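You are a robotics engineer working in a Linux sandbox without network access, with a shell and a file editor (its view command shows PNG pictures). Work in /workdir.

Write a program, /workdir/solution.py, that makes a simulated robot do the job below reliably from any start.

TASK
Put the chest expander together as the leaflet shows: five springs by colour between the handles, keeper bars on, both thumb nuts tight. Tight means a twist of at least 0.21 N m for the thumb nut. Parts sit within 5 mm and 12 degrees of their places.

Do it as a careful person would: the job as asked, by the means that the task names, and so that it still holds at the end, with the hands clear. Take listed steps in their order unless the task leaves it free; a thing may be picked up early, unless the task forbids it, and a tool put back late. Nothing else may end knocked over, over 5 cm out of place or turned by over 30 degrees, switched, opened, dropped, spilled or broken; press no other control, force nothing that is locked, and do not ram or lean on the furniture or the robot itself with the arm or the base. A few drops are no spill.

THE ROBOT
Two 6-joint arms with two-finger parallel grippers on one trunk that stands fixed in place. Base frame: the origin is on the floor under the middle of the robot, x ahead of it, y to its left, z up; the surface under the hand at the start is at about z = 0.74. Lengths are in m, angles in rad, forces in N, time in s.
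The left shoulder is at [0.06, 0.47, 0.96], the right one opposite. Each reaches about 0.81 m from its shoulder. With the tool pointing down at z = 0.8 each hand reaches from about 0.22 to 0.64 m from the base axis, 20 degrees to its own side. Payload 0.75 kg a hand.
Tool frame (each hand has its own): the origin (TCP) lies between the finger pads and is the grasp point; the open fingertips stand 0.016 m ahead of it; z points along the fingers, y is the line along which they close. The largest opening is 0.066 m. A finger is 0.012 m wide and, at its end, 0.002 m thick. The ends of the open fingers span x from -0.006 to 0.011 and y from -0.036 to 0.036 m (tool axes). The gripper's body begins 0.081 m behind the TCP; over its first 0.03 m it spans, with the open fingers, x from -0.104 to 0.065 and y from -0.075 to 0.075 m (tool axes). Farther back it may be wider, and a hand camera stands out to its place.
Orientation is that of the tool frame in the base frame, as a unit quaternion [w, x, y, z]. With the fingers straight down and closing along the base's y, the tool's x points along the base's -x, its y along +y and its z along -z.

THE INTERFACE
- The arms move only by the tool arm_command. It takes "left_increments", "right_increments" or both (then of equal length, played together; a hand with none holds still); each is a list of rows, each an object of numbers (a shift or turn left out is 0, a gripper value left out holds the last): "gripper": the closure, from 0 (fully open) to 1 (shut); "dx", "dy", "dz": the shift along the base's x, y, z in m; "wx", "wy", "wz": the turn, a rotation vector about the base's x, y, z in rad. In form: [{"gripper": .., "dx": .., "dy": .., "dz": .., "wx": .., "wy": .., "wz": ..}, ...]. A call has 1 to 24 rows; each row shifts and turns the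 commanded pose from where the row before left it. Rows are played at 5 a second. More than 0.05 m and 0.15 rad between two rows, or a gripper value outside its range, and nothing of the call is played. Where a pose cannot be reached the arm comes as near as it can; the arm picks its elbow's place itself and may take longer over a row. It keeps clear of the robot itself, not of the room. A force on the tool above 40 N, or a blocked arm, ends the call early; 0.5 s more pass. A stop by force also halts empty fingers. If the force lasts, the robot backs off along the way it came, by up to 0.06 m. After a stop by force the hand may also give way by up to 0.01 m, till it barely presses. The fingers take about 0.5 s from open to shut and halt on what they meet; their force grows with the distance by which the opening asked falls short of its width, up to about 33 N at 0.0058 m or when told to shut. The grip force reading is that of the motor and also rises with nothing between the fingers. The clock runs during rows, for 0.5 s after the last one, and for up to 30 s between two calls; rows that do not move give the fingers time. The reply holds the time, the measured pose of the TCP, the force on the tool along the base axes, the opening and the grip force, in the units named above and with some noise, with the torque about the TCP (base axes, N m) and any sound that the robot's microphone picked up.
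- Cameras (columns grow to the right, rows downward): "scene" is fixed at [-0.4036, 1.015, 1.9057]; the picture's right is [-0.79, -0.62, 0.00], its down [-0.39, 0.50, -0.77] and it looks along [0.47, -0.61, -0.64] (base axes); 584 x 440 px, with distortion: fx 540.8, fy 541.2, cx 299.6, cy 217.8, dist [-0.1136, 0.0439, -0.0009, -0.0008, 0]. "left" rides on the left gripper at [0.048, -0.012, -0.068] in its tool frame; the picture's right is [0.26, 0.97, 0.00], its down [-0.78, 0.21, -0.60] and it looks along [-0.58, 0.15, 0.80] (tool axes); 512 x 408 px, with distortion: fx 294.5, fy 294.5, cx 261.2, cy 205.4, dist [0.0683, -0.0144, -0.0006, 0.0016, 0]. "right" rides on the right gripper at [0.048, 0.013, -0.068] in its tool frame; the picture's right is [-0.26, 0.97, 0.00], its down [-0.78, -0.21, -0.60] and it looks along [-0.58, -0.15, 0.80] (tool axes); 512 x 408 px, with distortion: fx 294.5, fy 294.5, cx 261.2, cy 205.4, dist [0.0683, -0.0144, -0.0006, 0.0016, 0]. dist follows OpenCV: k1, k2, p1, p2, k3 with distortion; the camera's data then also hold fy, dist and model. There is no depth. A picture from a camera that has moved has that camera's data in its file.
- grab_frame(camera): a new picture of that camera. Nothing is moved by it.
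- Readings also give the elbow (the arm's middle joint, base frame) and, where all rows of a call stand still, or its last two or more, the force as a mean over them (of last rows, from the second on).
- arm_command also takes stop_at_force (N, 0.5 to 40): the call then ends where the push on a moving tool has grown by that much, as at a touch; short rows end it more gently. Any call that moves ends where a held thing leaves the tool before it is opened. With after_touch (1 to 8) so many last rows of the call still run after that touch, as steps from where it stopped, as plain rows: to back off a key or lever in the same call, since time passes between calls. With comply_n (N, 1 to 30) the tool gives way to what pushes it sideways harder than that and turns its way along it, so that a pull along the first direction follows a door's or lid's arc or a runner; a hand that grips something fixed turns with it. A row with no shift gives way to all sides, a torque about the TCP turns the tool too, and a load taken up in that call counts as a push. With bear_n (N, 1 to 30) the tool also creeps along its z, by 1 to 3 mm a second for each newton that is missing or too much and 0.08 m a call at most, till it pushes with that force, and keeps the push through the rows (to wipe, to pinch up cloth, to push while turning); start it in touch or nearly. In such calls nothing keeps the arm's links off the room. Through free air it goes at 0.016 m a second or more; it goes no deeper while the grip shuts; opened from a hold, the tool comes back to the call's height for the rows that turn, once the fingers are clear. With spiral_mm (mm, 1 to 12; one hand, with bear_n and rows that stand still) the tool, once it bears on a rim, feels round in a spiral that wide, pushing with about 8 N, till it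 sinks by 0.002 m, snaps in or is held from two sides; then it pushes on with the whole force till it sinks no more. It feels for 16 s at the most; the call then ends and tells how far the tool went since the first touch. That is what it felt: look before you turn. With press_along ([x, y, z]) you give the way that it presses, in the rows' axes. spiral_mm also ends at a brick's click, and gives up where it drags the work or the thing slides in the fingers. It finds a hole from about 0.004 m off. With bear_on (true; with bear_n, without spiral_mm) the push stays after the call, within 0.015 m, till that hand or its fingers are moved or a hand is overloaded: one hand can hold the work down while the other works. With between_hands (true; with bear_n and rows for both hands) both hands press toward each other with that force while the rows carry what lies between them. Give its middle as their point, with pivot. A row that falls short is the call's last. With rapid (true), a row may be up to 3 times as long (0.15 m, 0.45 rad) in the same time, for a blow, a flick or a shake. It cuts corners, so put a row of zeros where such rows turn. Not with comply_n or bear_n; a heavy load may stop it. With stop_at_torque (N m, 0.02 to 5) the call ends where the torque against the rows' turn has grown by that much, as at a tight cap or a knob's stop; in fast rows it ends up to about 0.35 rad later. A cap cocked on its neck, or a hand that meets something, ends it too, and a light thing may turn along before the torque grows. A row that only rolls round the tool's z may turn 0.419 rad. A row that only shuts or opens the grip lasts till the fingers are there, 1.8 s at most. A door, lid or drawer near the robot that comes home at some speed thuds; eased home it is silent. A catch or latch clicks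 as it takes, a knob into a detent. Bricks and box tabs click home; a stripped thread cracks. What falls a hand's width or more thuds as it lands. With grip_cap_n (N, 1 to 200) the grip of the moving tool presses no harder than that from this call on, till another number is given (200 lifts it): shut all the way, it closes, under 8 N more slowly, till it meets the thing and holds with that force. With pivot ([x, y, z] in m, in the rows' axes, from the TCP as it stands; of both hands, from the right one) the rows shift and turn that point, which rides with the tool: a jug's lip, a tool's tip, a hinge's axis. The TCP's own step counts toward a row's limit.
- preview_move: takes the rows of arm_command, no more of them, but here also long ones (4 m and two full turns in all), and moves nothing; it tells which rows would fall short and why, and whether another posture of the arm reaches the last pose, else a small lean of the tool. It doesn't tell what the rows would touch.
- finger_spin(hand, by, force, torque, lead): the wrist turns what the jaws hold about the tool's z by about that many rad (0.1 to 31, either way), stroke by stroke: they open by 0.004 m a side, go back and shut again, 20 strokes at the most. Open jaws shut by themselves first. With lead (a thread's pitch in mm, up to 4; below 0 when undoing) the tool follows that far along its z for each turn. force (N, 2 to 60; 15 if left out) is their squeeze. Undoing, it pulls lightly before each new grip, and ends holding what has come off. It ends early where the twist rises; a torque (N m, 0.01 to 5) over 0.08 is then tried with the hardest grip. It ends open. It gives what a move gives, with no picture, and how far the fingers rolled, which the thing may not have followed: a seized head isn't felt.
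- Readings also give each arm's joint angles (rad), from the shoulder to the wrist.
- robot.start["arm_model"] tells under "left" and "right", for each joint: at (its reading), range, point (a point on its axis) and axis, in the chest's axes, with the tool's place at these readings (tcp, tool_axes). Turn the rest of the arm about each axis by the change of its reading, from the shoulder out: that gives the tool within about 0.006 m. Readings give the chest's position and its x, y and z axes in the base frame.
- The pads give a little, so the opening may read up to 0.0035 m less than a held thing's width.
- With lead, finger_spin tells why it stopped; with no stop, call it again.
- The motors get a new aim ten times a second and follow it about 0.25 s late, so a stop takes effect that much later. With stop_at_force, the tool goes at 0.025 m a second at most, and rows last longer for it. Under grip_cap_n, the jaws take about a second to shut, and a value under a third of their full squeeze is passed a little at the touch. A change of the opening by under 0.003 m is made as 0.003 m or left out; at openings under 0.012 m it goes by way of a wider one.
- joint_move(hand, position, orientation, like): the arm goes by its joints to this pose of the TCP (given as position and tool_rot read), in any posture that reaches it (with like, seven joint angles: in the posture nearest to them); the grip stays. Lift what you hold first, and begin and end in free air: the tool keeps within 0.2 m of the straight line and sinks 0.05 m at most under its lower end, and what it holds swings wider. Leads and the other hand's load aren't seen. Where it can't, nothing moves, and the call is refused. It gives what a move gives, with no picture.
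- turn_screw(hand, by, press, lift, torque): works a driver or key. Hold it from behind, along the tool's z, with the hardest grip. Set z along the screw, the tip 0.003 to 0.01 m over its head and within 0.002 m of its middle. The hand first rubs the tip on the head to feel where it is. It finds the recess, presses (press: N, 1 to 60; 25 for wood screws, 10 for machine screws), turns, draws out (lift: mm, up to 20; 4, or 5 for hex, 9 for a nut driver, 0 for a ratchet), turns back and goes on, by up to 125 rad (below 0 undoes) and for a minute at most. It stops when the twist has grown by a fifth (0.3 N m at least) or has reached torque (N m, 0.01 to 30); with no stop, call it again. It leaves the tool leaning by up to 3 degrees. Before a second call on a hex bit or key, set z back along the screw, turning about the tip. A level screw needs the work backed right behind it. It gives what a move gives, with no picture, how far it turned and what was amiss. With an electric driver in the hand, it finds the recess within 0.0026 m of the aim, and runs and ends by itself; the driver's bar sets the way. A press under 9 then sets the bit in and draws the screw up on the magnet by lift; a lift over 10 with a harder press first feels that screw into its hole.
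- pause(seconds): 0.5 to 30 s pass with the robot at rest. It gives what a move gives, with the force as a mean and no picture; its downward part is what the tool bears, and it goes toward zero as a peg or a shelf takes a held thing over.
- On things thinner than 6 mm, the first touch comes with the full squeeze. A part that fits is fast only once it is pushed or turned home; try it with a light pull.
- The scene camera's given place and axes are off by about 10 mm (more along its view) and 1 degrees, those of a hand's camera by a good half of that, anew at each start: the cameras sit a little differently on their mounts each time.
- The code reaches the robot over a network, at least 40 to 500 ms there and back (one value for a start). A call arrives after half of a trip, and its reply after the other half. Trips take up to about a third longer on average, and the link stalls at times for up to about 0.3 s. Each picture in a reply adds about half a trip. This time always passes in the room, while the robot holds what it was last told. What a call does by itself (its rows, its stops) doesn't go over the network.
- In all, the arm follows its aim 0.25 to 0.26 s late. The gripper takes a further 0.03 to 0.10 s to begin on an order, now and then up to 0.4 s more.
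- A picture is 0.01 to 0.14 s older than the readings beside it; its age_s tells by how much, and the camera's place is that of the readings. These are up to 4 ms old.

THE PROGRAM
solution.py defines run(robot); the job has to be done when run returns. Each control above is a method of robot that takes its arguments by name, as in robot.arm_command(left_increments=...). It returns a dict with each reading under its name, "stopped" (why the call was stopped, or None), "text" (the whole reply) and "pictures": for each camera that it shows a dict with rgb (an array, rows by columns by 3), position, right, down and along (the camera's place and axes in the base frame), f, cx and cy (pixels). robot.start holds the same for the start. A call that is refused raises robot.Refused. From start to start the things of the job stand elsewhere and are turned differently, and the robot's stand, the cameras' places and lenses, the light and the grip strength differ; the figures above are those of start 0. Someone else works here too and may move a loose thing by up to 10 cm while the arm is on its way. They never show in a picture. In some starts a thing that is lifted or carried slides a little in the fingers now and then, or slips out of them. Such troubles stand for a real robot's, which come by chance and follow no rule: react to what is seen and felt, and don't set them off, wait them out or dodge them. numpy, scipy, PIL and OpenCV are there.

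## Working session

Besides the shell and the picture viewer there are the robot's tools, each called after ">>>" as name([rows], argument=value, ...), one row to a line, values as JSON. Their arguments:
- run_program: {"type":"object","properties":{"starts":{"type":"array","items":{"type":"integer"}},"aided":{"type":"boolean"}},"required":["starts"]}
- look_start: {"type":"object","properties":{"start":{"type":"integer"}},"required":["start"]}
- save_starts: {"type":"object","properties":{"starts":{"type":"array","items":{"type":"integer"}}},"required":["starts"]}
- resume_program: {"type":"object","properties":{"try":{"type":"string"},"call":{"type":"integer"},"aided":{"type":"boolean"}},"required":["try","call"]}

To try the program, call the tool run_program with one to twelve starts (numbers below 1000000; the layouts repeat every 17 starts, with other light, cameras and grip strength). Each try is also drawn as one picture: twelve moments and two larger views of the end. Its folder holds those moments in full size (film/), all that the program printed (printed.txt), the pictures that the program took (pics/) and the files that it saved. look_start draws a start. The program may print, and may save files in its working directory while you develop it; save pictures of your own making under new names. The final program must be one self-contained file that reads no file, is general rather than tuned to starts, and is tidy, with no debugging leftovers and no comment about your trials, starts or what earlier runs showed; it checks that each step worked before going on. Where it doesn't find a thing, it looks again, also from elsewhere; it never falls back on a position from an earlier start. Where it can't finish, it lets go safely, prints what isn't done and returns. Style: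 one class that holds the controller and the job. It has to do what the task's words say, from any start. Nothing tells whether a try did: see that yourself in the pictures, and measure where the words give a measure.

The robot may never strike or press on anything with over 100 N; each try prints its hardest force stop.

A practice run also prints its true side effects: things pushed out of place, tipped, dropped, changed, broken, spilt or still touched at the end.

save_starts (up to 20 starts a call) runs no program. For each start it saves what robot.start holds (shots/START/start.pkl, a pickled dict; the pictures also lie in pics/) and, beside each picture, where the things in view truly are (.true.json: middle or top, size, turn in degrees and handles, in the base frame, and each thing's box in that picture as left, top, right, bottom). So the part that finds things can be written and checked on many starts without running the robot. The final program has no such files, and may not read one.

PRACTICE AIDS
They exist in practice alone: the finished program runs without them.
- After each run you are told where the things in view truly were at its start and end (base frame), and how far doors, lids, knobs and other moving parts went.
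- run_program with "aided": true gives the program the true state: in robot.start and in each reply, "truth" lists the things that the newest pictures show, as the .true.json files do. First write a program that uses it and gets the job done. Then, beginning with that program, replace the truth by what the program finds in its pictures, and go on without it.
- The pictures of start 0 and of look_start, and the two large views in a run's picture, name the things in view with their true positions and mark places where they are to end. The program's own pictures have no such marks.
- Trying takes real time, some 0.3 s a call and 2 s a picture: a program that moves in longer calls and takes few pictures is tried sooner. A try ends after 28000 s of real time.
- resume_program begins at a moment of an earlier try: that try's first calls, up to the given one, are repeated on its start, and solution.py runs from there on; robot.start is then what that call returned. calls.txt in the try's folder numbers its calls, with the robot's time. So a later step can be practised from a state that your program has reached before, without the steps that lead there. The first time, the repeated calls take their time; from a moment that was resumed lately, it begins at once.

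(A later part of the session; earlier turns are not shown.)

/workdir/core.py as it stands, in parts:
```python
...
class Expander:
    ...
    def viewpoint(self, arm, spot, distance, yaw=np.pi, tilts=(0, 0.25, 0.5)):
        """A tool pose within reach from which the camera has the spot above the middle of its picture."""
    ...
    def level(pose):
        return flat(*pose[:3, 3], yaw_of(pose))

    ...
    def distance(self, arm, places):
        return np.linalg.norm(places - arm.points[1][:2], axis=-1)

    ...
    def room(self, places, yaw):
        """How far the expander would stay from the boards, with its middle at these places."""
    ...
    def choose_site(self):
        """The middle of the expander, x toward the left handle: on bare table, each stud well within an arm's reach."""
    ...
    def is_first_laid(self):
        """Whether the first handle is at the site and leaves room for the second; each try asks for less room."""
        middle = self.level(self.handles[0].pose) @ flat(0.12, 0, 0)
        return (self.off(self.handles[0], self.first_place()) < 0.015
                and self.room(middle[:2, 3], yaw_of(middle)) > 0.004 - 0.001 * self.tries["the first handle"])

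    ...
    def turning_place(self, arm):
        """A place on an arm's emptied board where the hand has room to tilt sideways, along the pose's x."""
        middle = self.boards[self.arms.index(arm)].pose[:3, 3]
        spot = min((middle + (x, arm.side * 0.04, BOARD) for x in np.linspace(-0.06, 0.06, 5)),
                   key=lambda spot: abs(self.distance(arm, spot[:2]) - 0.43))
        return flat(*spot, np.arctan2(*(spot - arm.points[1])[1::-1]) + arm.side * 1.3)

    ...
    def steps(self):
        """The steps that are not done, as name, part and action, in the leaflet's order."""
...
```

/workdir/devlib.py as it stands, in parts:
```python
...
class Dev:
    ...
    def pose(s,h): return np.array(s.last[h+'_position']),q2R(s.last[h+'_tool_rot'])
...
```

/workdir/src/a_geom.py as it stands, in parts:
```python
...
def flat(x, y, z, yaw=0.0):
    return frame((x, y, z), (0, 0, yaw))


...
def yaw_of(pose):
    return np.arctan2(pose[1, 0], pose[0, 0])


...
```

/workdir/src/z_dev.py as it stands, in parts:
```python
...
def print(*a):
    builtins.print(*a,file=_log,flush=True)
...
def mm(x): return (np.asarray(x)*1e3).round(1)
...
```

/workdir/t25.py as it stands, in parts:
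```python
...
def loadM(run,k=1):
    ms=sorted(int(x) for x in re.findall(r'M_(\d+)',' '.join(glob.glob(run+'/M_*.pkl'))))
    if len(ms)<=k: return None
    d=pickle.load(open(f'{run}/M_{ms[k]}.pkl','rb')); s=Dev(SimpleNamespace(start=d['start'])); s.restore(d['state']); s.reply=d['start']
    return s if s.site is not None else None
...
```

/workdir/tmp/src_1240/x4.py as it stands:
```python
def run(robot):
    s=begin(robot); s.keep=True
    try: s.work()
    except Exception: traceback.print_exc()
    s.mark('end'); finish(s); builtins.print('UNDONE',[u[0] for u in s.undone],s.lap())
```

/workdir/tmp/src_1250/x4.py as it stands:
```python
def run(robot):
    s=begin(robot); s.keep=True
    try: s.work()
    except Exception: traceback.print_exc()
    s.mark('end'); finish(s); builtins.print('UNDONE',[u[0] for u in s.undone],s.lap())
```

View /workdir/runs/026_start26/film.png

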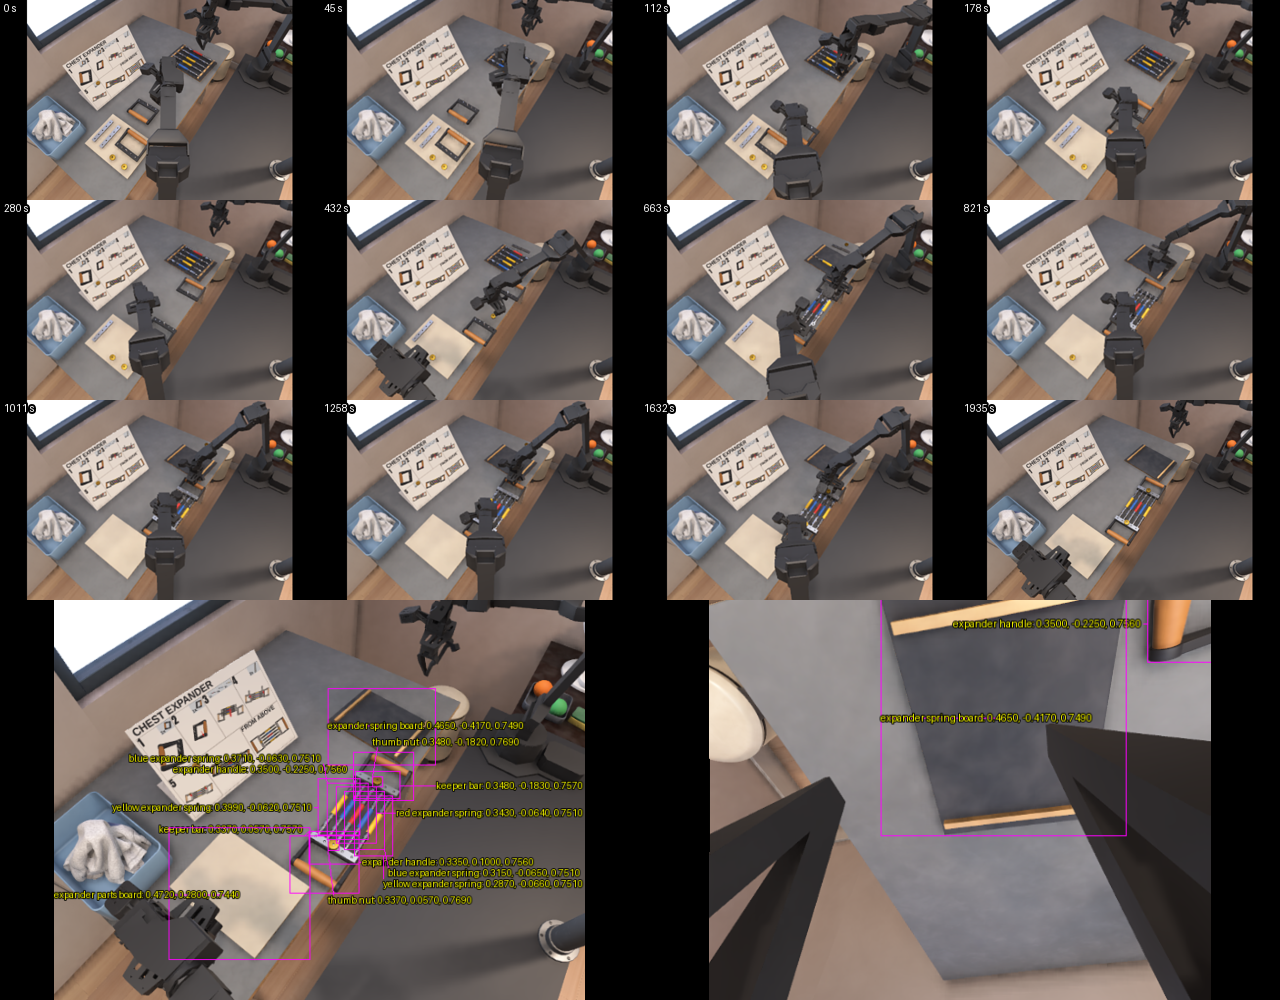

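```bash
cd /workdir; cat > t30.py <<'E'
from t25 import *
for run in ['runs/024_start27','runs/022_start12','runs/024_start28','runs/024_start16']:
    for k in (1,2,3):
        s=loadM(run,k); s.site=s.choose_site()
        h=s.handles[0]; m=s.level(h.pose)@flat(0.12,0,0)
        builtins.print(run,k,s.is_first_laid(),mm(s.room(m[:2,3],yaw_of(m))),mm(s.room(s.site[:2,3],yaw_of(s.site))),s.viewpoint(s.right,0.55*h.pose[:3,3]+0.45*s.boards[1].pose[:3,3],0.42) is not None,[u[0] for u in s.steps()][:3],[mm(s.distance(a,s.turning_place(a)[:2,3])) for a in s.arms])
E
python3 build.py z_dev.py x4.py; OMP_NUM_THREADS=1 python3 t30.py
```

```text
runs/024_start27 1 False 6.3 3.3 True ['the first handle', 'the second handle', 'fetching the right keeper bar'] [np.float64(422.7), np.float64(436.9)]
runs/024_start27 2 False 5.9 3.9 True ['the first handle', 'the second handle', 'fetching the right keeper bar'] [np.float64(420.4), np.float64(436.6)]
runs/024_start27 3 False 7.2 5.3 True ['fetching the right keeper bar', 'fetching the right thumb nut', 'spring 3 (red spring)'] [np.float64(420.8), np.float64(434.4)]Traceback (most recent call last):
  File "/workdir/t30.py", line 6, in <module>
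    builtins.print(run,k,s.is_first_laid(),mm(s.room(m[:2,3],yaw_of(m))),mm(s.room(s.site[:2,3],yaw_of(s.site))),s.viewpoint(s.right,0.55*h.pose[:3,3]+0.45*s.boards[1].pose[:3,3],0.42) is not None,[u[0] for u in s.steps()][:3],[mm(s.distance(a,s.turning_place(a)[:2,3])) for a in s.arms])
                                                                                                                                                                                                                    ~~~~~~~^^
  File "/workdir/dev.py", line 1789, in steps
    if not arm.down and not self.is_seated(arm.nut):
           ^^^^^^^^
AttributeError: 'types.SimpleNamespace' object has no attribute 'down'
```

>>> run_program(starts=[205,206,207,209,210,211,212,214,215,216,217,220])

```text
start 205: the program ran to its end; ended at 1818 s after 1408 calls; force stops 0; side effects: none; picture: runs/027_start205/film.png
truly, at the start (base frame, m): expander handle middle [0.56, 0.216, 0.756], turned -99.0 degrees; expander handle middle [0.47, 0.398, 0.764], turned 89.0 degrees; yellow expander spring middle [0.524, -0.228, 0.759], turned 0.0 degrees; blue expander spring middle [0.524, -0.186, 0.759], turned 0.0 degrees; red expander spring middle [0.524, -0.354, 0.759], turned 0.0 degrees; blue expander spring middle [0.524, -0.312, 0.759], turned 0.0 degrees; yellow expander spring middle [0.524, -0.27, 0.759], turned 0.0 degrees; keeper bar middle [0.59, 0.43, 0.752], turned -1.0 degrees; keeper bar middle [0.645, 0.429, 0.752], turned -1.0 degrees; thumb nut middle [0.444, 0.504, 0.755], turned 43.0 degrees; thumb nut middle [0.496, 0.499, 0.755], turned -58.0 degrees; expander parts board middle [0.53, 0.432, 0.744], turned -91.0 degrees
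truly, at the end (base frame, m): expander handle middle [0.406, 0.23, 0.756], turned -92.0 degrees; expander handle middle [0.397, -0.096, 0.756], turned 88.0 degrees; yellow expander spring middle [0.458, 0.063, 0.751], turned 88.0 degrees; blue expander spring middle [0.43, 0.064, 0.751], turned 88.0 degrees; red expander spring middle [0.402, 0.065, 0.751], turned 88.0 degrees; blue expander spring middle [0.374, 0.066, 0.751], turned 88.0 degrees; yellow expander spring middle [0.346, 0.067, 0.751], turned 89.0 degrees; keeper bar middle [0.398, -0.054, 0.757], turned -92.0 degrees; keeper bar middle [0.405, 0.186, 0.757], turned 88.0 degrees; thumb nut middle [0.399, -0.053, 0.769], turned -53.0 degrees; thumb nut middle [0.405, 0.187, 0.769], turned -120.0 degrees; expander parts board middle [0.53, 0.432, 0.744], turned -91.0 degrees; expander spring board middle [0.524, -0.27, 0.749], turned -90.0 degrees
UNDONE [] t 1818 wall 3175

start 206: the program ran to its end; ended at 2222 s after 1519 calls; force stops 0; side effects: exp nut0 on the floor; picture: runs/027_start206/film.png
truly, at the start (base frame, m): expander handle middle [0.535, 0.179, 0.756], turned -81.0 degrees; expander handle middle [0.485, 0.354, 0.764], turned 91.0 degrees; yellow expander spring middle [0.513, -0.278, 0.759], turned 7.0 degrees; blue expander spring middle [0.509, -0.236, 0.759], turned 7.0 degrees; red expander spring middle [0.528, -0.403, 0.759], turned 7.0 degrees; blue expander spring middle [0.523, -0.362, 0.759], turned 7.0 degrees; yellow expander spring middle [0.518, -0.32, 0.759], turned 7.0 degrees; keeper bar middle [0.605, 0.39, 0.752], turned 1.0 degrees; keeper bar middle [0.66, 0.391, 0.752], turned 1.0 degrees; thumb nut middle [0.444, 0.461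, 0.755], turned -89.0 degrees; thumb nut middle [0.519, 0.461, 0.755], turned -89.0 degrees; expander spring board middle [0.518, -0.32, 0.749], turned -83.0 degrees
truly, at the end (base frame, m): expander handle middle [0.407, 0.194, 0.756], turned -90.0 degrees; expander handle middle [0.408, -0.135, 0.756], turned 90.0 degrees; yellow expander spring middle [0.352, 0.03, 0.751], turned 91.0 degrees; blue expander spring middle [0.436, 0.03, 0.751], turned 90.0 degrees; red expander spring middle [0.407, 0.03, 0.751], turned 90.0 degrees; blue expander spring middle [0.38, 0.03, 0.751], turned 91.0 degrees; yellow expander spring middle [0.464, 0.03, 0.751], turned 90.0 degrees; keeper bar middle [0.408, -0.091, 0.757], turned -90.0 degrees; keeper bar middle [0.406, 0.151, 0.757], turned 90.0 degrees; thumb nut middle [0.407, 0.151, 0.769], turned 125.0 degrees; expander parts board middle [0.545, 0.39, 0.744], turned -89.0 degrees; expander spring board middle [0.518, -0.32, 0.749], turned -83.0 degrees
UNDONE ['putting on the right thumb nut', 'running down the right thumb nut', 'tightening the right thumb nut'] t 2222 wall 3035

start 207: the program ran to its end; ended at 1801 s after 1114 calls; force stops 0; side effects: none; picture: runs/027_start207/film.png
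truly, at the start (base frame, m): expander handle middle [0.464, 0.078, 0.756], turned -83.0 degrees; expander handle middle [0.365, 0.246, 0.764], turned 89.0 degrees; yellow expander spring middle [0.461, -0.386, 0.759], turned -4.0 degrees; blue expander spring middle [0.464, -0.344, 0.759], turned -4.0 degrees; red expander spring middle [0.469, -0.531, 0.755], turned 171.0 degrees; blue expander spring middle [0.455, -0.47, 0.759], turned -4.0 degrees; yellow expander spring middle [0.458, -0.428, 0.759], turned -4.0 degrees; keeper bar middle [0.485, 0.279, 0.752], turned -1.0 degrees; keeper bar middle [0.54, 0.279, 0.752], turned -1.0 degrees; thumb nut middle [0.326, 0.353, 0.755], turned -91.0 degrees; thumb nut middle [0.401, 0.352, 0.755], turned -91.0 degrees; expander spring board middle [0.458, -0.428, 0.749], turned -94.0 degrees; expander parts board middle [0.425, 0.28, 0.744], turned -91.0 degrees; expander leaflet middle [0.719, -0.052, 0.873], turned -86.0 degrees
truly, at the end (base frame, m): expander handle middle [0.325, 0.087, 0.757], turned -91.0 degrees; expander handle middle [0.322, -0.239, 0.756], turned 89.0 degrees; yellow expander spring middle [0.379, -0.079, 0.751], turned 89.0 degrees; blue expander spring middle [0.351, -0.079, 0.751], turned 89.0 degrees; red expander spring middle [0.324, -0.078, 0.751], turned -91.0 degrees; blue expander spring middle [0.296, -0.078, 0.751], turned 89.0 degrees; yellow expander spring middle [0.268, -0.077, 0.751], turned 89.0 degrees; keeper bar middle [0.322, -0.197, 0.757], turned 89.0 degrees; keeper bar middle [0.325, 0.043, 0.757], turned 89.0 degrees; thumb nut middle [0.322, -0.196, 0.769], turned -159.0 degrees; thumb nut middle [0.325, 0.044, 0.769], turned -150.0 degrees; expander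 spring board middle [0.458, -0.428, 0.749], turned -94.0 degrees; expander parts board middle [0.425, 0.28, 0.744], turned -91.0 degrees
UNDONE [] t 1801 wall 3079

start 209: the program ran to its end; ended at 2120 s after 1492 calls; force stops 1, the hardest at 40 N; side effects: none; picture: runs/027_start209/film.png
truly, at the start (base frame, m): expander handle middle [0.422, 0.124, 0.756], turned -109.0 degrees; expander handle middle [0.37, 0.303, 0.764], turned 86.0 degrees; yellow expander spring middle [0.431, -0.322, 0.759], turned -6.0 degrees; blue expander spring middle [0.427, -0.27, 0.759], turned -11.0 degrees; red expander spring middle [0.418, -0.448, 0.759], turned -6.0 degrees; blue expander spring middle [0.423, -0.406, 0.759], turned -6.0 degrees; yellow expander spring middle [0.427, -0.364, 0.759], turned -6.0 degrees; keeper bar middle [0.493, 0.328, 0.752], turned -4.0 degrees; keeper bar middle [0.548, 0.324, 0.752], turned -4.0 degrees; thumb nut middle [0.339, 0.412, 0.755], turned -94.0 degrees; thumb nut middle [0.414, 0.407, 0.755], turned -94.0 degrees; expander parts board middle [0.433, 0.333, 0.744], turned -94.0 degrees; expander spring board middle [0.427, -0.364, 0.749], turned -96.0 degrees
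truly, at the end (base frame, m): expander handle middle [0.333, 0.137, 0.756], turned -93.0 degrees; expander handle middle [0.319, -0.189, 0.756], turned 87.0 degrees; yellow expander spring middle [0.382, -0.03, 0.751], turned 88.0 degrees; blue expander spring middle [0.355, -0.029, 0.751], turned 88.0 degrees; red expander spring middle [0.327, -0.027, 0.751], turned 88.0 degrees; blue expander spring middle [0.299, -0.026, 0.751], turned 88.0 degrees; yellow expander spring middle [0.271, -0.024, 0.751], turned 88.0 degrees; keeper bar middle [0.321, -0.146, 0.757], turned -94.0 degrees; keeper bar middle [0.332, 0.094, 0.757], turned 87.0 degrees; thumb nut middle [0.322, -0.146, 0.769], turned 176.0 degrees; thumb nut middle [0.331, 0.094, 0.769], turned 70.0 degrees; expander spring board middle [0.427, -0.367, 0.749], turned -95.0 degrees; expander parts board middle [0.433, 0.333, 0.744], turned -94.0 degrees
UNDONE [] t 2120 wall 3870

start 210: the program ran to its end; ended at 2054 s after 1436 calls; force stops 3, the hardest at 43 N; side effects: exp nut0 is still touched; exp handle1 is still touched; exp keeper0 is still touched; picture: runs/027_start210/film.png
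truly, at the start (base frame, m): expander handle middle [0.568, 0.187, 0.756], turned -92.0 degrees; expander handle middle [0.529, 0.347, 0.764], turned 90.0 degrees; yellow expander spring middle [0.56, -0.267, 0.759], turned 7.0 degrees; blue expander spring middle [0.555, -0.226, 0.759], turned 7.0 degrees; red expander spring middle [0.574, -0.393, 0.759], turned 7.0 degrees; blue expander spring middle [0.57, -0.351, 0.759], turned 7.0 degrees; yellow expander spring middle [0.565, -0.309, 0.759], turned 7.0 degrees; keeper bar middle [0.649, 0.382, 0.752], turned 0.0 degrees; keeper bar middle [0.704, 0.382, 0.752], turned 0.0 degrees; thumb nut middle [0.489, 0.454, 0.755], turned -90.0 degrees; thumb nut middle [0.574, 0.457, 0.755], turned -94.0 degrees; expander spring board middle [0.565, -0.309, 0.749], turned -83.0 degrees
truly, at the end (base frame, m): expander handle middle [0.448, -0.273, 0.782], turned -82.0 degrees; expander handle middle [0.502, -0.596, 0.767], turned 100.0 degrees; yellow expander spring middle [0.421, -0.442, 0.761], turned 100.0 degrees; blue expander spring middle [0.503, -0.431, 0.776], turned 99.0 degrees; red expander spring middle [0.475, -0.435, 0.771], turned 99.0 degrees; blue expander spring middle [0.447, -0.439, 0.766], turned 99.0 degrees; yellow expander spring middle [0.53, -0.428, 0.781], turned 99.0 degrees; keeper bar middle [0.494, -0.554, 0.773], turned -81.0 degrees; keeper bar middle [0.454, -0.316, 0.781], turned 98.0 degrees; thumb nut middle [0.491, -0.556, 0.789], turned 164.0 degrees; thumb nut middle [0.452, -0.316, 0.793], turned -141.0 degrees; expander spring board middle [0.578, -0.364, 0.749], turned -68.0 degrees; expander parts board middle [0.589, 0.382, 0.744], turned -90.0 degrees; massage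 ball middle [0.155, -0.785, 0.776], turned 90.0 degrees; felt tray middle [0.12, -0.75, 0.755], turned 90.0 degrees; massage ball middle [0.086, -0.716, 0.776], turned 90.0 degrees
UNDONE ['turning up the right thumb nut', 'running down the right thumb nut', 'tightening the right thumb nut'] t 2054 wall 3288

start 211: the program ran to its end; ended at 1656 s after 1269 calls; force stops 0; side effects: none; picture: runs/027_start211/film.png
truly, at the start (base frame, m): expander handle middle [0.459, 0.231, 0.756], turned -78.0 degrees; expander handle middle [0.369, 0.4, 0.764], turned 86.0 degrees; yellow expander spring middle [0.451, -0.236, 0.759], turned 5.0 degrees; blue expander spring middle [0.448, -0.194, 0.759], turned 5.0 degrees; red expander spring middle [0.461, -0.362, 0.759], turned 5.0 degrees; blue expander spring middle [0.458, -0.32, 0.759], turned 5.0 degrees; yellow expander spring middle [0.455, -0.278, 0.759], turned 5.0 degrees; keeper bar middle [0.491, 0.426, 0.752], turned -4.0 degrees; keeper bar middle [0.546, 0.422, 0.752], turned -4.0 degrees; thumb nut middle [0.32, 0.508, 0.755], turned 6.0 degrees; thumb nut middle [0.411, 0.504, 0.755], turned -94.0 degrees; expander parts board middle [0.431, 0.43, 0.744], turned -94.0 degrees; expander spring board middle [0.455, -0.278, 0.749], turned -85.0 degrees; expander leaflet middle [0.727, 0.131, 0.873], turned -95.0 degrees
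truly, at the end (base frame, m): expander handle middle [0.307, 0.233, 0.757], turned -92.0 degrees; expander handle middle [0.299, -0.093, 0.756], turned 88.0 degrees; yellow expander spring middle [0.247, 0.07, 0.751], turned 89.0 degrees; blue expander spring middle [0.275, 0.069, 0.751], turned 89.0 degrees; red expander spring middle [0.303, 0.068, 0.751], turned 89.0 degrees; blue expander spring middle [0.331, 0.067, 0.751], turned 89.0 degrees; yellow expander spring middle [0.359, 0.066, 0.751], turned 89.0 degrees; keeper bar middle [0.301, -0.051, 0.757], turned 88.0 degrees; keeper bar middle [0.305, 0.189, 0.757], turned 88.0 degrees; thumb nut middle [0.301, -0.05, 0.769], turned -83.0 degrees; thumb nut middle [0.305, 0.19, 0.769], turned 180.0 degrees; expander parts board middle [0.431, 0.43, 0.744], turned -94.0 degrees; expander spring board middle [0.455, -0.278, 0.749], turned -85.0 degrees
UNDONE [] t 1656 wall 3236

start 212: the program ran to its end; ended at 832 s after 540 calls; force stops 0; side effects: none; picture: runs/027_start212/film.png
truly, at the start (base frame, m): expander handle middle [0.532, 0.216, 0.756], turned -57.0 degrees; expander handle middle [0.447, 0.396, 0.764], turned 113.0 degrees; yellow expander spring middle [0.554, -0.237, 0.759], turned 9.0 degrees; blue expander spring middle [0.547, -0.195, 0.759], turned 9.0 degrees; red expander spring middle [0.573, -0.361, 0.759], turned 9.0 degrees; blue expander spring middle [0.567, -0.32, 0.759], turned 9.0 degrees; yellow expander spring middle [0.56, -0.278, 0.759], turned 9.0 degrees; keeper bar middle [0.59, 0.43, 0.752], turned 0.0 degrees; keeper bar middle [0.645, 0.43, 0.752], turned 0.0 degrees; thumb nut middle [0.43, 0.519, 0.755], turned 127.0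 degrees; thumb nut middle [0.505, 0.502, 0.755], turned -90.0 degrees; expander parts board middle [0.53, 0.43, 0.744], turned -90.0 degrees
truly, at the end (base frame, m): expander handle middle [0.412, 0.231, 0.756], turned -90.0 degrees; expander handle middle [0.414, -0.095, 0.756], turned 91.0 degrees; yellow expander spring middle [0.554, -0.237, 0.759], turned 9.0 degrees; blue expander spring middle [0.547, -0.195, 0.759], turned 9.0 degrees; red expander spring middle [0.557, -0.344, 0.758], turned 3.0 degrees; blue expander spring middle [0.567, -0.317, 0.759], turned 8.0 degrees; yellow expander spring middle [0.56, -0.278, 0.759], turned 9.0 degrees; keeper bar middle [0.487, -0.453, 0.744], turned -90.0 degrees; keeper bar middle [0.645, 0.43, 0.752], turned 0.0 degrees; thumb nut middle [0.371, -0.316, 0.747], turned 37.0 degrees; thumb nut middle [0.505, 0.502, 0.755], turned -90.0 degrees; expander parts board middle [0.53, 0.43, 0.744], turned -90.0 degrees; expander spring board middle [0.56, -0.278, 0.749], turned -81.0 degrees; massage ball middle [0.105, -0.735, 0.776], turned 90.0 degrees
UNDONE ['spring 3 (red spring)', 'spring 2 (blue spring)', 'spring 4 (blue spring)', 'spring 1 (yellow spring)', 'spring 5 (yellow spring)', 'the left keeper bar', 'the right keeper bar', 'putting on the left thumb nut', 'running down the left thumb nut', 'tightening the left thumb nut', 'putting on the right thumb nut', 'running down the right thumb nut', 'tightening the right thumb nut'] t 832 wall 692

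start 214: the program ran to its end; ended at 962 s after 573 calls; force stops 0; side effects: none; picture: runs/027_start214/film.png
truly, at the start (base frame, m): expander handle middle [0.49, 0.227, 0.756], turned -83.0 degrees; expander handle middle [0.465, 0.4, 0.764], turned 95.0 degrees; yellow expander spring middle [0.542, -0.232, 0.759], turned -17.0 degrees; blue expander spring middle [0.554, -0.192, 0.759], turned -17.0 degrees; red expander spring middle [0.505, -0.353, 0.759], turned -17.0 degrees; blue expander spring middle [0.517, -0.313, 0.759], turned -17.0 degrees; yellow expander spring middle [0.529, -0.272, 0.759], turned -17.0 degrees; keeper bar middle [0.581, 0.446, 0.752], turned 5.0 degrees; keeper bar middle [0.636, 0.451, 0.752], turned 5.0 degrees; thumb nut middle [0.415, 0.502, 0.755], turned -85.0 degrees; thumb nut middle [0.484, 0.519, 0.755], turned 35.0 degrees; expander parts board middle [0.521, 0.44, 0.744], turned -85.0 degrees; expander spring board middle [0.529, -0.272, 0.749], turned -107.0 degrees
truly, at the end (base frame, m): expander handle middle [0.404, 0.265, 0.756], turned -86.0 degrees; expander handle middle [0.428, -0.059, 0.756], turned 95.0 degrees; yellow expander spring middle [0.512, -0.219, 0.757], turned 24.0 degrees; blue expander spring middle [0.388, 0.101, 0.751], turned 94.0 degrees; red expander spring middle [0.416, 0.102, 0.751], turned 94.0 degrees; blue expander spring middle [0.444, 0.104, 0.751], turned 94.0 degrees; yellow expander spring middle [0.359, 0.099, 0.751], turned 94.0 degrees; keeper bar middle [0.482, -0.439, 0.744], turned -90.0 degrees; keeper bar middle [0.636, 0.451, 0.752], turned 5.0 degrees; thumb nut middle [0.482, -0.496, 0.747], turned 159.0 degrees; thumb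 nut middle [0.484, 0.519, 0.755], turned 35.0 degrees; expander parts board middle [0.521, 0.44, 0.744], turned -85.0 degrees; expander spring board middle [0.528, -0.274, 0.749], turned -107.0 degrees; massage ball middle [0.105, -0.735, 0.776], turned 90.0 degrees
UNDONE ['spring 5 (yellow spring)', 'the left keeper bar', 'the right keeper bar', 'putting on the left thumb nut', 'running down the left thumb nut', 'tightening the left thumb nut', 'putting on the right thumb nut', 'running down the right thumb nut', 'tightening the right thumb nut'] t 962 wall 870

start 215: the program ran to its end; ended at 1619 s after 1155 calls; force stops 0; side effects: none; picture: runs/027_start215/film.png
truly, at the start (base frame, m): expander handle middle [0.572, 0.19, 0.756], turned -96.0 degrees; expander handle middle [0.545, 0.358, 0.764], turned 4.0 degrees; yellow expander spring middle [0.64, -0.274, 0.759], turned 1.0 degrees; blue expander spring middle [0.639, -0.232, 0.759], turned 1.0 degrees; red expander spring middle [0.643, -0.4, 0.759], turned 1.0 degrees; blue expander spring middle [0.642, -0.358, 0.759], turned 1.0 degrees; yellow expander spring middle [0.641, -0.316, 0.759], turned 1.0 degrees; keeper bar middle [0.647, 0.399, 0.752], turned 3.0 degrees; keeper bar middle [0.702, 0.402, 0.752], turned 3.0 degrees; thumb nut middle [0.484, 0.462, 0.755], turned -87.0 degrees; thumb nut middle [0.558, 0.466, 0.755], turned -87.0 degrees
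truly, at the end (base frame, m): expander handle middle [0.452, 0.179, 0.756], turned -91.0 degrees; expander handle middle [0.449, -0.147, 0.756], turned 89.0 degrees; yellow expander spring middle [0.506, 0.016, 0.751], turned 90.0 degrees; blue expander spring middle [0.479, 0.014, 0.751], turned 89.0 degrees; red expander spring middle [0.451, 0.014, 0.751], turned 90.0 degrees; blue expander spring middle [0.423, 0.015, 0.751], turned 90.0 degrees; yellow expander spring middle [0.395, 0.015, 0.751], turned 89.0 degrees; keeper bar middle [0.45, -0.105, 0.757], turned -91.0 degrees; keeper bar middle [0.451, 0.135, 0.757], turned 89.0 degrees; thumb nut middle [0.45, -0.104, 0.769], turned 168.0 degrees; thumb nut middle [0.452, 0.136, 0.769], turned -163.0 degrees; expander parts board middle [0.587, 0.396, 0.744], turned -87.0 degrees; expander spring board middle [0.641, -0.316, 0.749], turned -89.0 degrees
UNDONE [] t 1619 wall 3036

start 216: the program ran to its end; ended at 1670 s after 1237 calls; force stops 0; side effects: none; picture: runs/027_start216/film.png
truly, at the start (base frame, m): expander handle middle [0.415, 0.074, 0.756], turned -81.0 degrees; expander handle middle [0.376, 0.237, 0.764], turned -1.0 degrees; yellow expander spring middle [0.437, -0.373, 0.759], turned -15.0 degrees; blue expander spring middle [0.448, -0.333, 0.759], turned -15.0 degrees; red expander spring middle [0.394, -0.506, 0.759], turned 165.0 degrees; blue expander spring middle [0.415, -0.454, 0.759], turned -15.0 degrees; yellow expander spring middle [0.426, -0.414, 0.759], turned -15.0 degrees; keeper bar middle [0.499, 0.276, 0.752], turned 0.0 degrees; keeper bar middle [0.554, 0.276, 0.752], turned 0.0 degrees; thumb nut middle [0.338, 0.346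, 0.755], turned -90.0 degrees; thumb nut middle [0.413, 0.347, 0.755], turned -90.0 degrees; expander spring board middle [0.426, -0.414, 0.749], turned -105.0 degrees; expander parts board middle [0.439, 0.275, 0.744], turned -90.0 degrees; expander leaflet middle [0.736, -0.044, 0.873], turned -87.0 degrees
truly, at the end (base frame, m): expander handle middle [0.419, 0.101, 0.757], turned -89.0 degrees; expander handle middle [0.421, -0.225, 0.756], turned 90.0 degrees; yellow expander spring middle [0.476, -0.063, 0.751], turned 90.0 degrees; blue expander spring middle [0.448, -0.063, 0.751], turned 90.0 degrees; red expander spring middle [0.42, -0.063, 0.751], turned -90.0 degrees; blue expander spring middle [0.392, -0.064, 0.751], turned 90.0 degrees; yellow expander spring middle [0.364, -0.064, 0.751], turned 90.0 degrees; keeper bar middle [0.42, -0.182, 0.757], turned -89.0 degrees; keeper bar middle [0.419, 0.058, 0.757], turned 90.0 degrees; thumb nut middle [0.421, -0.182, 0.769], turned 46.0 degrees; thumb nut middle [0.419, 0.058, 0.769], turned -164.0 degrees; expander spring board middle [0.426, -0.414, 0.749], turned -105.0 degrees; expander parts board middle [0.439, 0.275, 0.744], turned -90.0 degrees
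UNDONE [] t 1670 wall 3128

start 217: the program ran to its end; ended at 1721 s after 1231 calls; force stops 0; side effects: none; picture: runs/027_start217/film.png
truly, at the start (base frame, m): expander handle middle [0.555, 0.175, 0.756], turned -97.0 degrees; expander handle middle [0.52, 0.345, 0.764], turned 90.0 degrees; yellow expander spring middle [0.597, -0.282, 0.759], turned 1.0 degrees; blue expander spring middle [0.597, -0.24, 0.759], turned 1.0 degrees; red expander spring middle [0.6, -0.408, 0.759], turned 1.0 degrees; blue expander spring middle [0.599, -0.366, 0.759], turned 1.0 degrees; yellow expander spring middle [0.598, -0.324, 0.759], turned 1.0 degrees; keeper bar middle [0.64, 0.38, 0.752], turned 0.0 degrees; keeper bar middle [0.695, 0.38, 0.752], turned 0.0 degrees; thumb nut middle [0.48, 0.452, 0.755], turned -90.0 degrees; thumb nut middle [0.546, 0.462, 0.755], turned 145.0 degrees; massage ball middle [0.155, -0.785, 0.776], turned 90.0 degrees; felt tray middle [0.12, -0.75, 0.755], turned 90.0 degrees; massage ball middle [0.086, -0.716, 0.776], turned 90.0 degrees; expander parts board middle [0.58, 0.38, 0.744], turned -90.0 degrees
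truly, at the end (base frame, m): expander handle middle [0.466, 0.181, 0.757], turned -91.0 degrees; expander handle middle [0.46, -0.145, 0.756], turned 88.0 degrees; yellow expander spring middle [0.52, 0.015, 0.751], turned 89.0 degrees; blue expander spring middle [0.492, 0.016, 0.751], turned 89.0 degrees; red expander spring middle [0.463, 0.016, 0.751], turned 89.0 degrees; blue expander spring middle [0.435, 0.017, 0.751], turned 89.0 degrees; yellow expander spring middle [0.407, 0.018, 0.751], turned 89.0 degrees; keeper bar middle [0.461, -0.103, 0.757], turned -92.0 degrees; keeper bar middle [0.465, 0.137, 0.757], turned 88.0 degrees; thumb nut middle [0.461, -0.102, 0.769], turned 161.0 degrees; thumb nut middle [0.465, 0.138, 0.769], turned 91.0 degrees; expander parts board middle [0.58, 0.38, 0.744], turned -90.0 degrees; expander spring board middle [0.598, -0.324, 0.749], turned -89.0 degrees; massage ball middle [0.086, -0.716, 0.776], turned 90.0 degrees
UNDONE [] t 1721 wall 3062

start 220: the program ran to its end; ended at 1601 s after 1182 calls; force stops 0; side effects: none; picture: runs/027_start220/film.png
truly, at the start (base frame, m): expander handle middle [0.561, 0.233, 0.756], turned -99.0 degrees; expander handle middle [0.476, 0.414, 0.764], turned 87.0 degrees; yellow expander spring middle [0.562, -0.226, 0.759], turned -12.0 degrees; blue expander spring middle [0.57, -0.185, 0.759], turned -12.0 degrees; red expander spring middle [0.536, -0.35, 0.759], turned -12.0 degrees; blue expander spring middle [0.545, -0.308, 0.759], turned -12.0 degrees; yellow expander spring middle [0.553, -0.267, 0.759], turned -12.0 degrees; keeper bar middle [0.598, 0.443, 0.752], turned -3.0 degrees; keeper bar middle [0.652, 0.44,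 0.752], turned -3.0 degrees; thumb nut middle [0.434, 0.517, 0.755], turned 53.0 degrees; thumb nut middle [0.516, 0.519, 0.755], turned -93.0 degrees; expander parts board middle [0.538, 0.446, 0.744], turned -93.0 degrees
truly, at the end (base frame, m): expander handle middle [0.405, 0.254, 0.756], turned -91.0 degrees; expander handle middle [0.402, -0.072, 0.756], turned 89.0 degrees; yellow expander spring middle [0.348, 0.09, 0.751], turned 90.0 degrees; blue expander spring middle [0.432, 0.089, 0.751], turned 90.0 degrees; red expander spring middle [0.404, 0.09, 0.751], turned 90.0 degrees; blue expander spring middle [0.375, 0.09, 0.751], turned 90.0 degrees; yellow expander spring middle [0.46, 0.089, 0.751], turned 90.0 degrees; keeper bar middle [0.403, -0.029, 0.757], turned 89.0 degrees; keeper bar middle [0.405, 0.211, 0.757], turned 89.0 degrees; thumb nut middle [0.403, -0.029, 0.769], turned -36.0 degrees; thumb nut middle [0.405, 0.211, 0.769], turned -144.0 degrees; expander parts board middle [0.538, 0.446, 0.744], turned -93.0 degrees; expander spring board middle [0.553, -0.267, 0.749], turned -102.0 degrees; massage ball middle [0.105, -0.735, 0.776], turned 90.0 degrees
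UNDONE [] t 1601 wall 2958
```

```bash
cd /workdir; for s in 205 206 207 209 210 211 212 214 215 216 217 220; do echo "== $s"; grep -n "Trouble\|STOP\|SOUND\|turning\|now thumb" runs/027_start$s/log.txt | cut -c1-150 | grep -v "twist\|torque" | head -24; grep "square thumb" runs/027_start$s/log.txt | tail -1; done
```

```text
== 205
58:  STOP 161 stopped in row 3 (left hand): the held thing left the tool; the commanded pose is now the measured one
59:Trouble: stopped in row 3 (left hand): the held thing left the tool; the commanded pose is now the measured one
116:  STOP 303 stopped in row 1 (right hand): the held thing left the tool; the commanded pose is now the measured one
117:Trouble: stopped in row 1 (right hand): the held thing left the tool; the commanded pose is now the measured one
410:Trouble: the expander is out of square
441:Trouble: the expander is out of square
1406 square thumb nut -1.4 3.2 2.0 1.3
== 206
20:Trouble: it has been moved
75:  STOP 194 stopped in row 3 (left hand): the held thing left the tool; the commanded pose is now the measured one
76:Trouble: stopped in row 3 (left hand): the held thing left the tool; the commanded pose is now the measured one
281:Trouble: it does not lie on its pegs
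413:Trouble: the expander is out of square
444:Trouble: the expander is out of square
482:  STOP 1182 stopped in row 5 (right hand): the held thing left the tool; the commanded pose is now the measured one
483:  SOUND 1182 ['heard: thud, thud']
484:Trouble: stopped in row 5 (right hand): the held thing left the tool; the commanded pose is now the measured one
502:Trouble: a thumb nut is not to be seen
517:Trouble: a thumb nut is not to be seen
532:Trouble: a thumb nut is not to be seen
547:Trouble: a thumb nut is not to be seen
562:Trouble: a thumb nut is not to be seen
577:Trouble: a thumb nut is not to be seen
592:Trouble: a thumb nut is not to be seen
607:Trouble: a thumb nut is not to be seen
622:Trouble: a thumb nut is not to be seen
1169 square thumb nut -0.5 3.0 2.2 3.9
== 207
160:  STOP 388 stopped in row 4 (right hand): the held thing left the tool; the commanded pose is now the measured one
161:Trouble: stopped in row 4 (right hand): the held thing left the tool; the commanded pose is now the measured one
1112 square thumb nut -0.5 0.7 -0.4 1.3
== 209
70:Trouble: it is not where it was
364:Trouble: the expander is out of square
392:Trouble: the expander is out of square
403:  STOP 998 stopped in row 1 (left hand): the force on the tool passed its limit at 40 N (the readings are from after the stop); the commanded pose
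404:Trouble: stopped in row 1 (left hand): the force on the tool passed its limit at 40 N (the readings are from after the stop); the commanded pose i
414:Trouble: the fingers do not get to it
1490 square thumb nut -0.7 4.6 1.4 1.3
== 210
92:Trouble: it is not where it was
395:Trouble: it is not on its stud
400:Trouble: it has been moved
442:  STOP 1080 stopped in row 3 (left hand): the held thing left the tool; the commanded pose is now the measured one
447:Trouble: it does not get tight
530:Trouble: the fingers do not get to it
540:Trouble: the fingers do not get to it
544:Next: turning up the right thumb nut
546:Trouble: it has been moved
549:Next: turning up the right thumb nut
551:Trouble: it has been moved
554:Next: turning up the right thumb nut
560:  STOP 1422 stopped in row 1 (right hand): the force on the tool passed its limit at 43 N (the readings are from after the stop); the commanded po
561:Trouble: stopped in row 1 (right hand): the force on the tool passed its limit at 43 N (the readings are from after the stop); the commanded pose 
566:  STOP 1430 stopped in row 2 (right hand): the force on the tool passed its limit at 41 N (the readings are from after the stop); the commanded po
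567:Trouble: stopped in row 2 (right hand): the force on the tool passed its limit at 41 N (the readings are from after the stop); the commanded pose 
572:  STOP 1435 stopped in row 8 (right hand): the force on the tool passed its limit at 42 N (the readings are from after the stop); the commanded po
573:Trouble: stopped in row 8 (right hand): the force on the tool passed its limit at 42 N (the readings are from after the stop); the commanded pose 
576:Trouble: the right hand cannot reach [ 0.48 -0.57  0.84]
579:Trouble: the right hand cannot reach [ 0.48 -0.57  0.84]
582:Trouble: the right hand cannot reach [ 0.48 -0.57  0.84]
583:Trouble: the right hand cannot reach [ 0.48 -0.57  0.84]
584:Trouble: the right hand cannot reach [ 0.48 -0.57  0.84]
585:Trouble: the right hand cannot reach [ 0.47 -0.57  0.84]
1216 square thumb nut -0.3 4.4 2.5 4.4
== 211
339:Trouble: the expander is out of square
367:Trouble: the expander is out of square
1267 square thumb nut -1.3 4.5 3.1 1.1
== 212
43:Trouble: it is not where it was
51:Trouble: the fingers missed it
59:Trouble: the fingers missed it
90:Trouble: the fingers missed it
111:Trouble: the fingers missed it
164:Trouble: the fingers missed it
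171:  STOP 441 stopped in row 6 (right hand): the held thing left the tool; the commanded pose is now the measured one
172:Trouble: stopped in row 6 (right hand): the held thing left the tool; the commanded pose is now the measured one
180:  STOP 463 stopped in row 3 (right hand): the held thing left the tool; the commanded pose is now the measured one
181:Trouble: stopped in row 3 (right hand): the held thing left the tool; the commanded pose is now the measured one
190:Trouble: the fingers missed it
197:Trouble: the fingers missed it
205:  STOP 520 stopped in row 4 (right hand): the held thing left the tool; the commanded pose is now the measured one
206:Trouble: stopped in row 4 (right hand): the held thing left the tool; the commanded pose is now the measured one
213:Trouble: it is not where it was
220:Trouble: it is out of reach
225:Trouble: it is out of reach
229:Trouble: it is out of reach
== 214
154:  STOP 365 stopped in row 3 (right hand): the held thing left the tool; the commanded pose is now the measured one
155:Trouble: stopped in row 3 (right hand): the held thing left the tool; the commanded pose is now the measured one
218:Trouble: a yellow spring cannot be made out
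221:  STOP 499 stopped in row 12 (right hand): the held thing left the tool; the commanded pose is now the measured one
222:Trouble: stopped in row 12 (right hand): the held thing left the tool; the commanded pose is now the measured one
243:Trouble: it is not where it was
253:Trouble: it is out of reach
258:Trouble: it is out of reach
262:Trouble: it is out of reach
266:Trouble: it is out of reach
271:Trouble: it is out of reach
275:Trouble: it is out of reach
279:Trouble: it is out of reach
284:Trouble: it is out of reach
288:Trouble: it is out of reach
== 215
272:Trouble: it does not lie on its pegs
1153 square thumb nut -0.9 1.2 0.3 1.5
== 216
68:Trouble: it is not where it was
364:Trouble: the expander is out of square
1235 square thumb nut -0.5 0.1 -2.2 1.7
== 217
1229 square thumb nut -0.4 2.8 0.5 1.3
== 220
1180 square thumb nut -1.2 2.3 0.9 1.2
```

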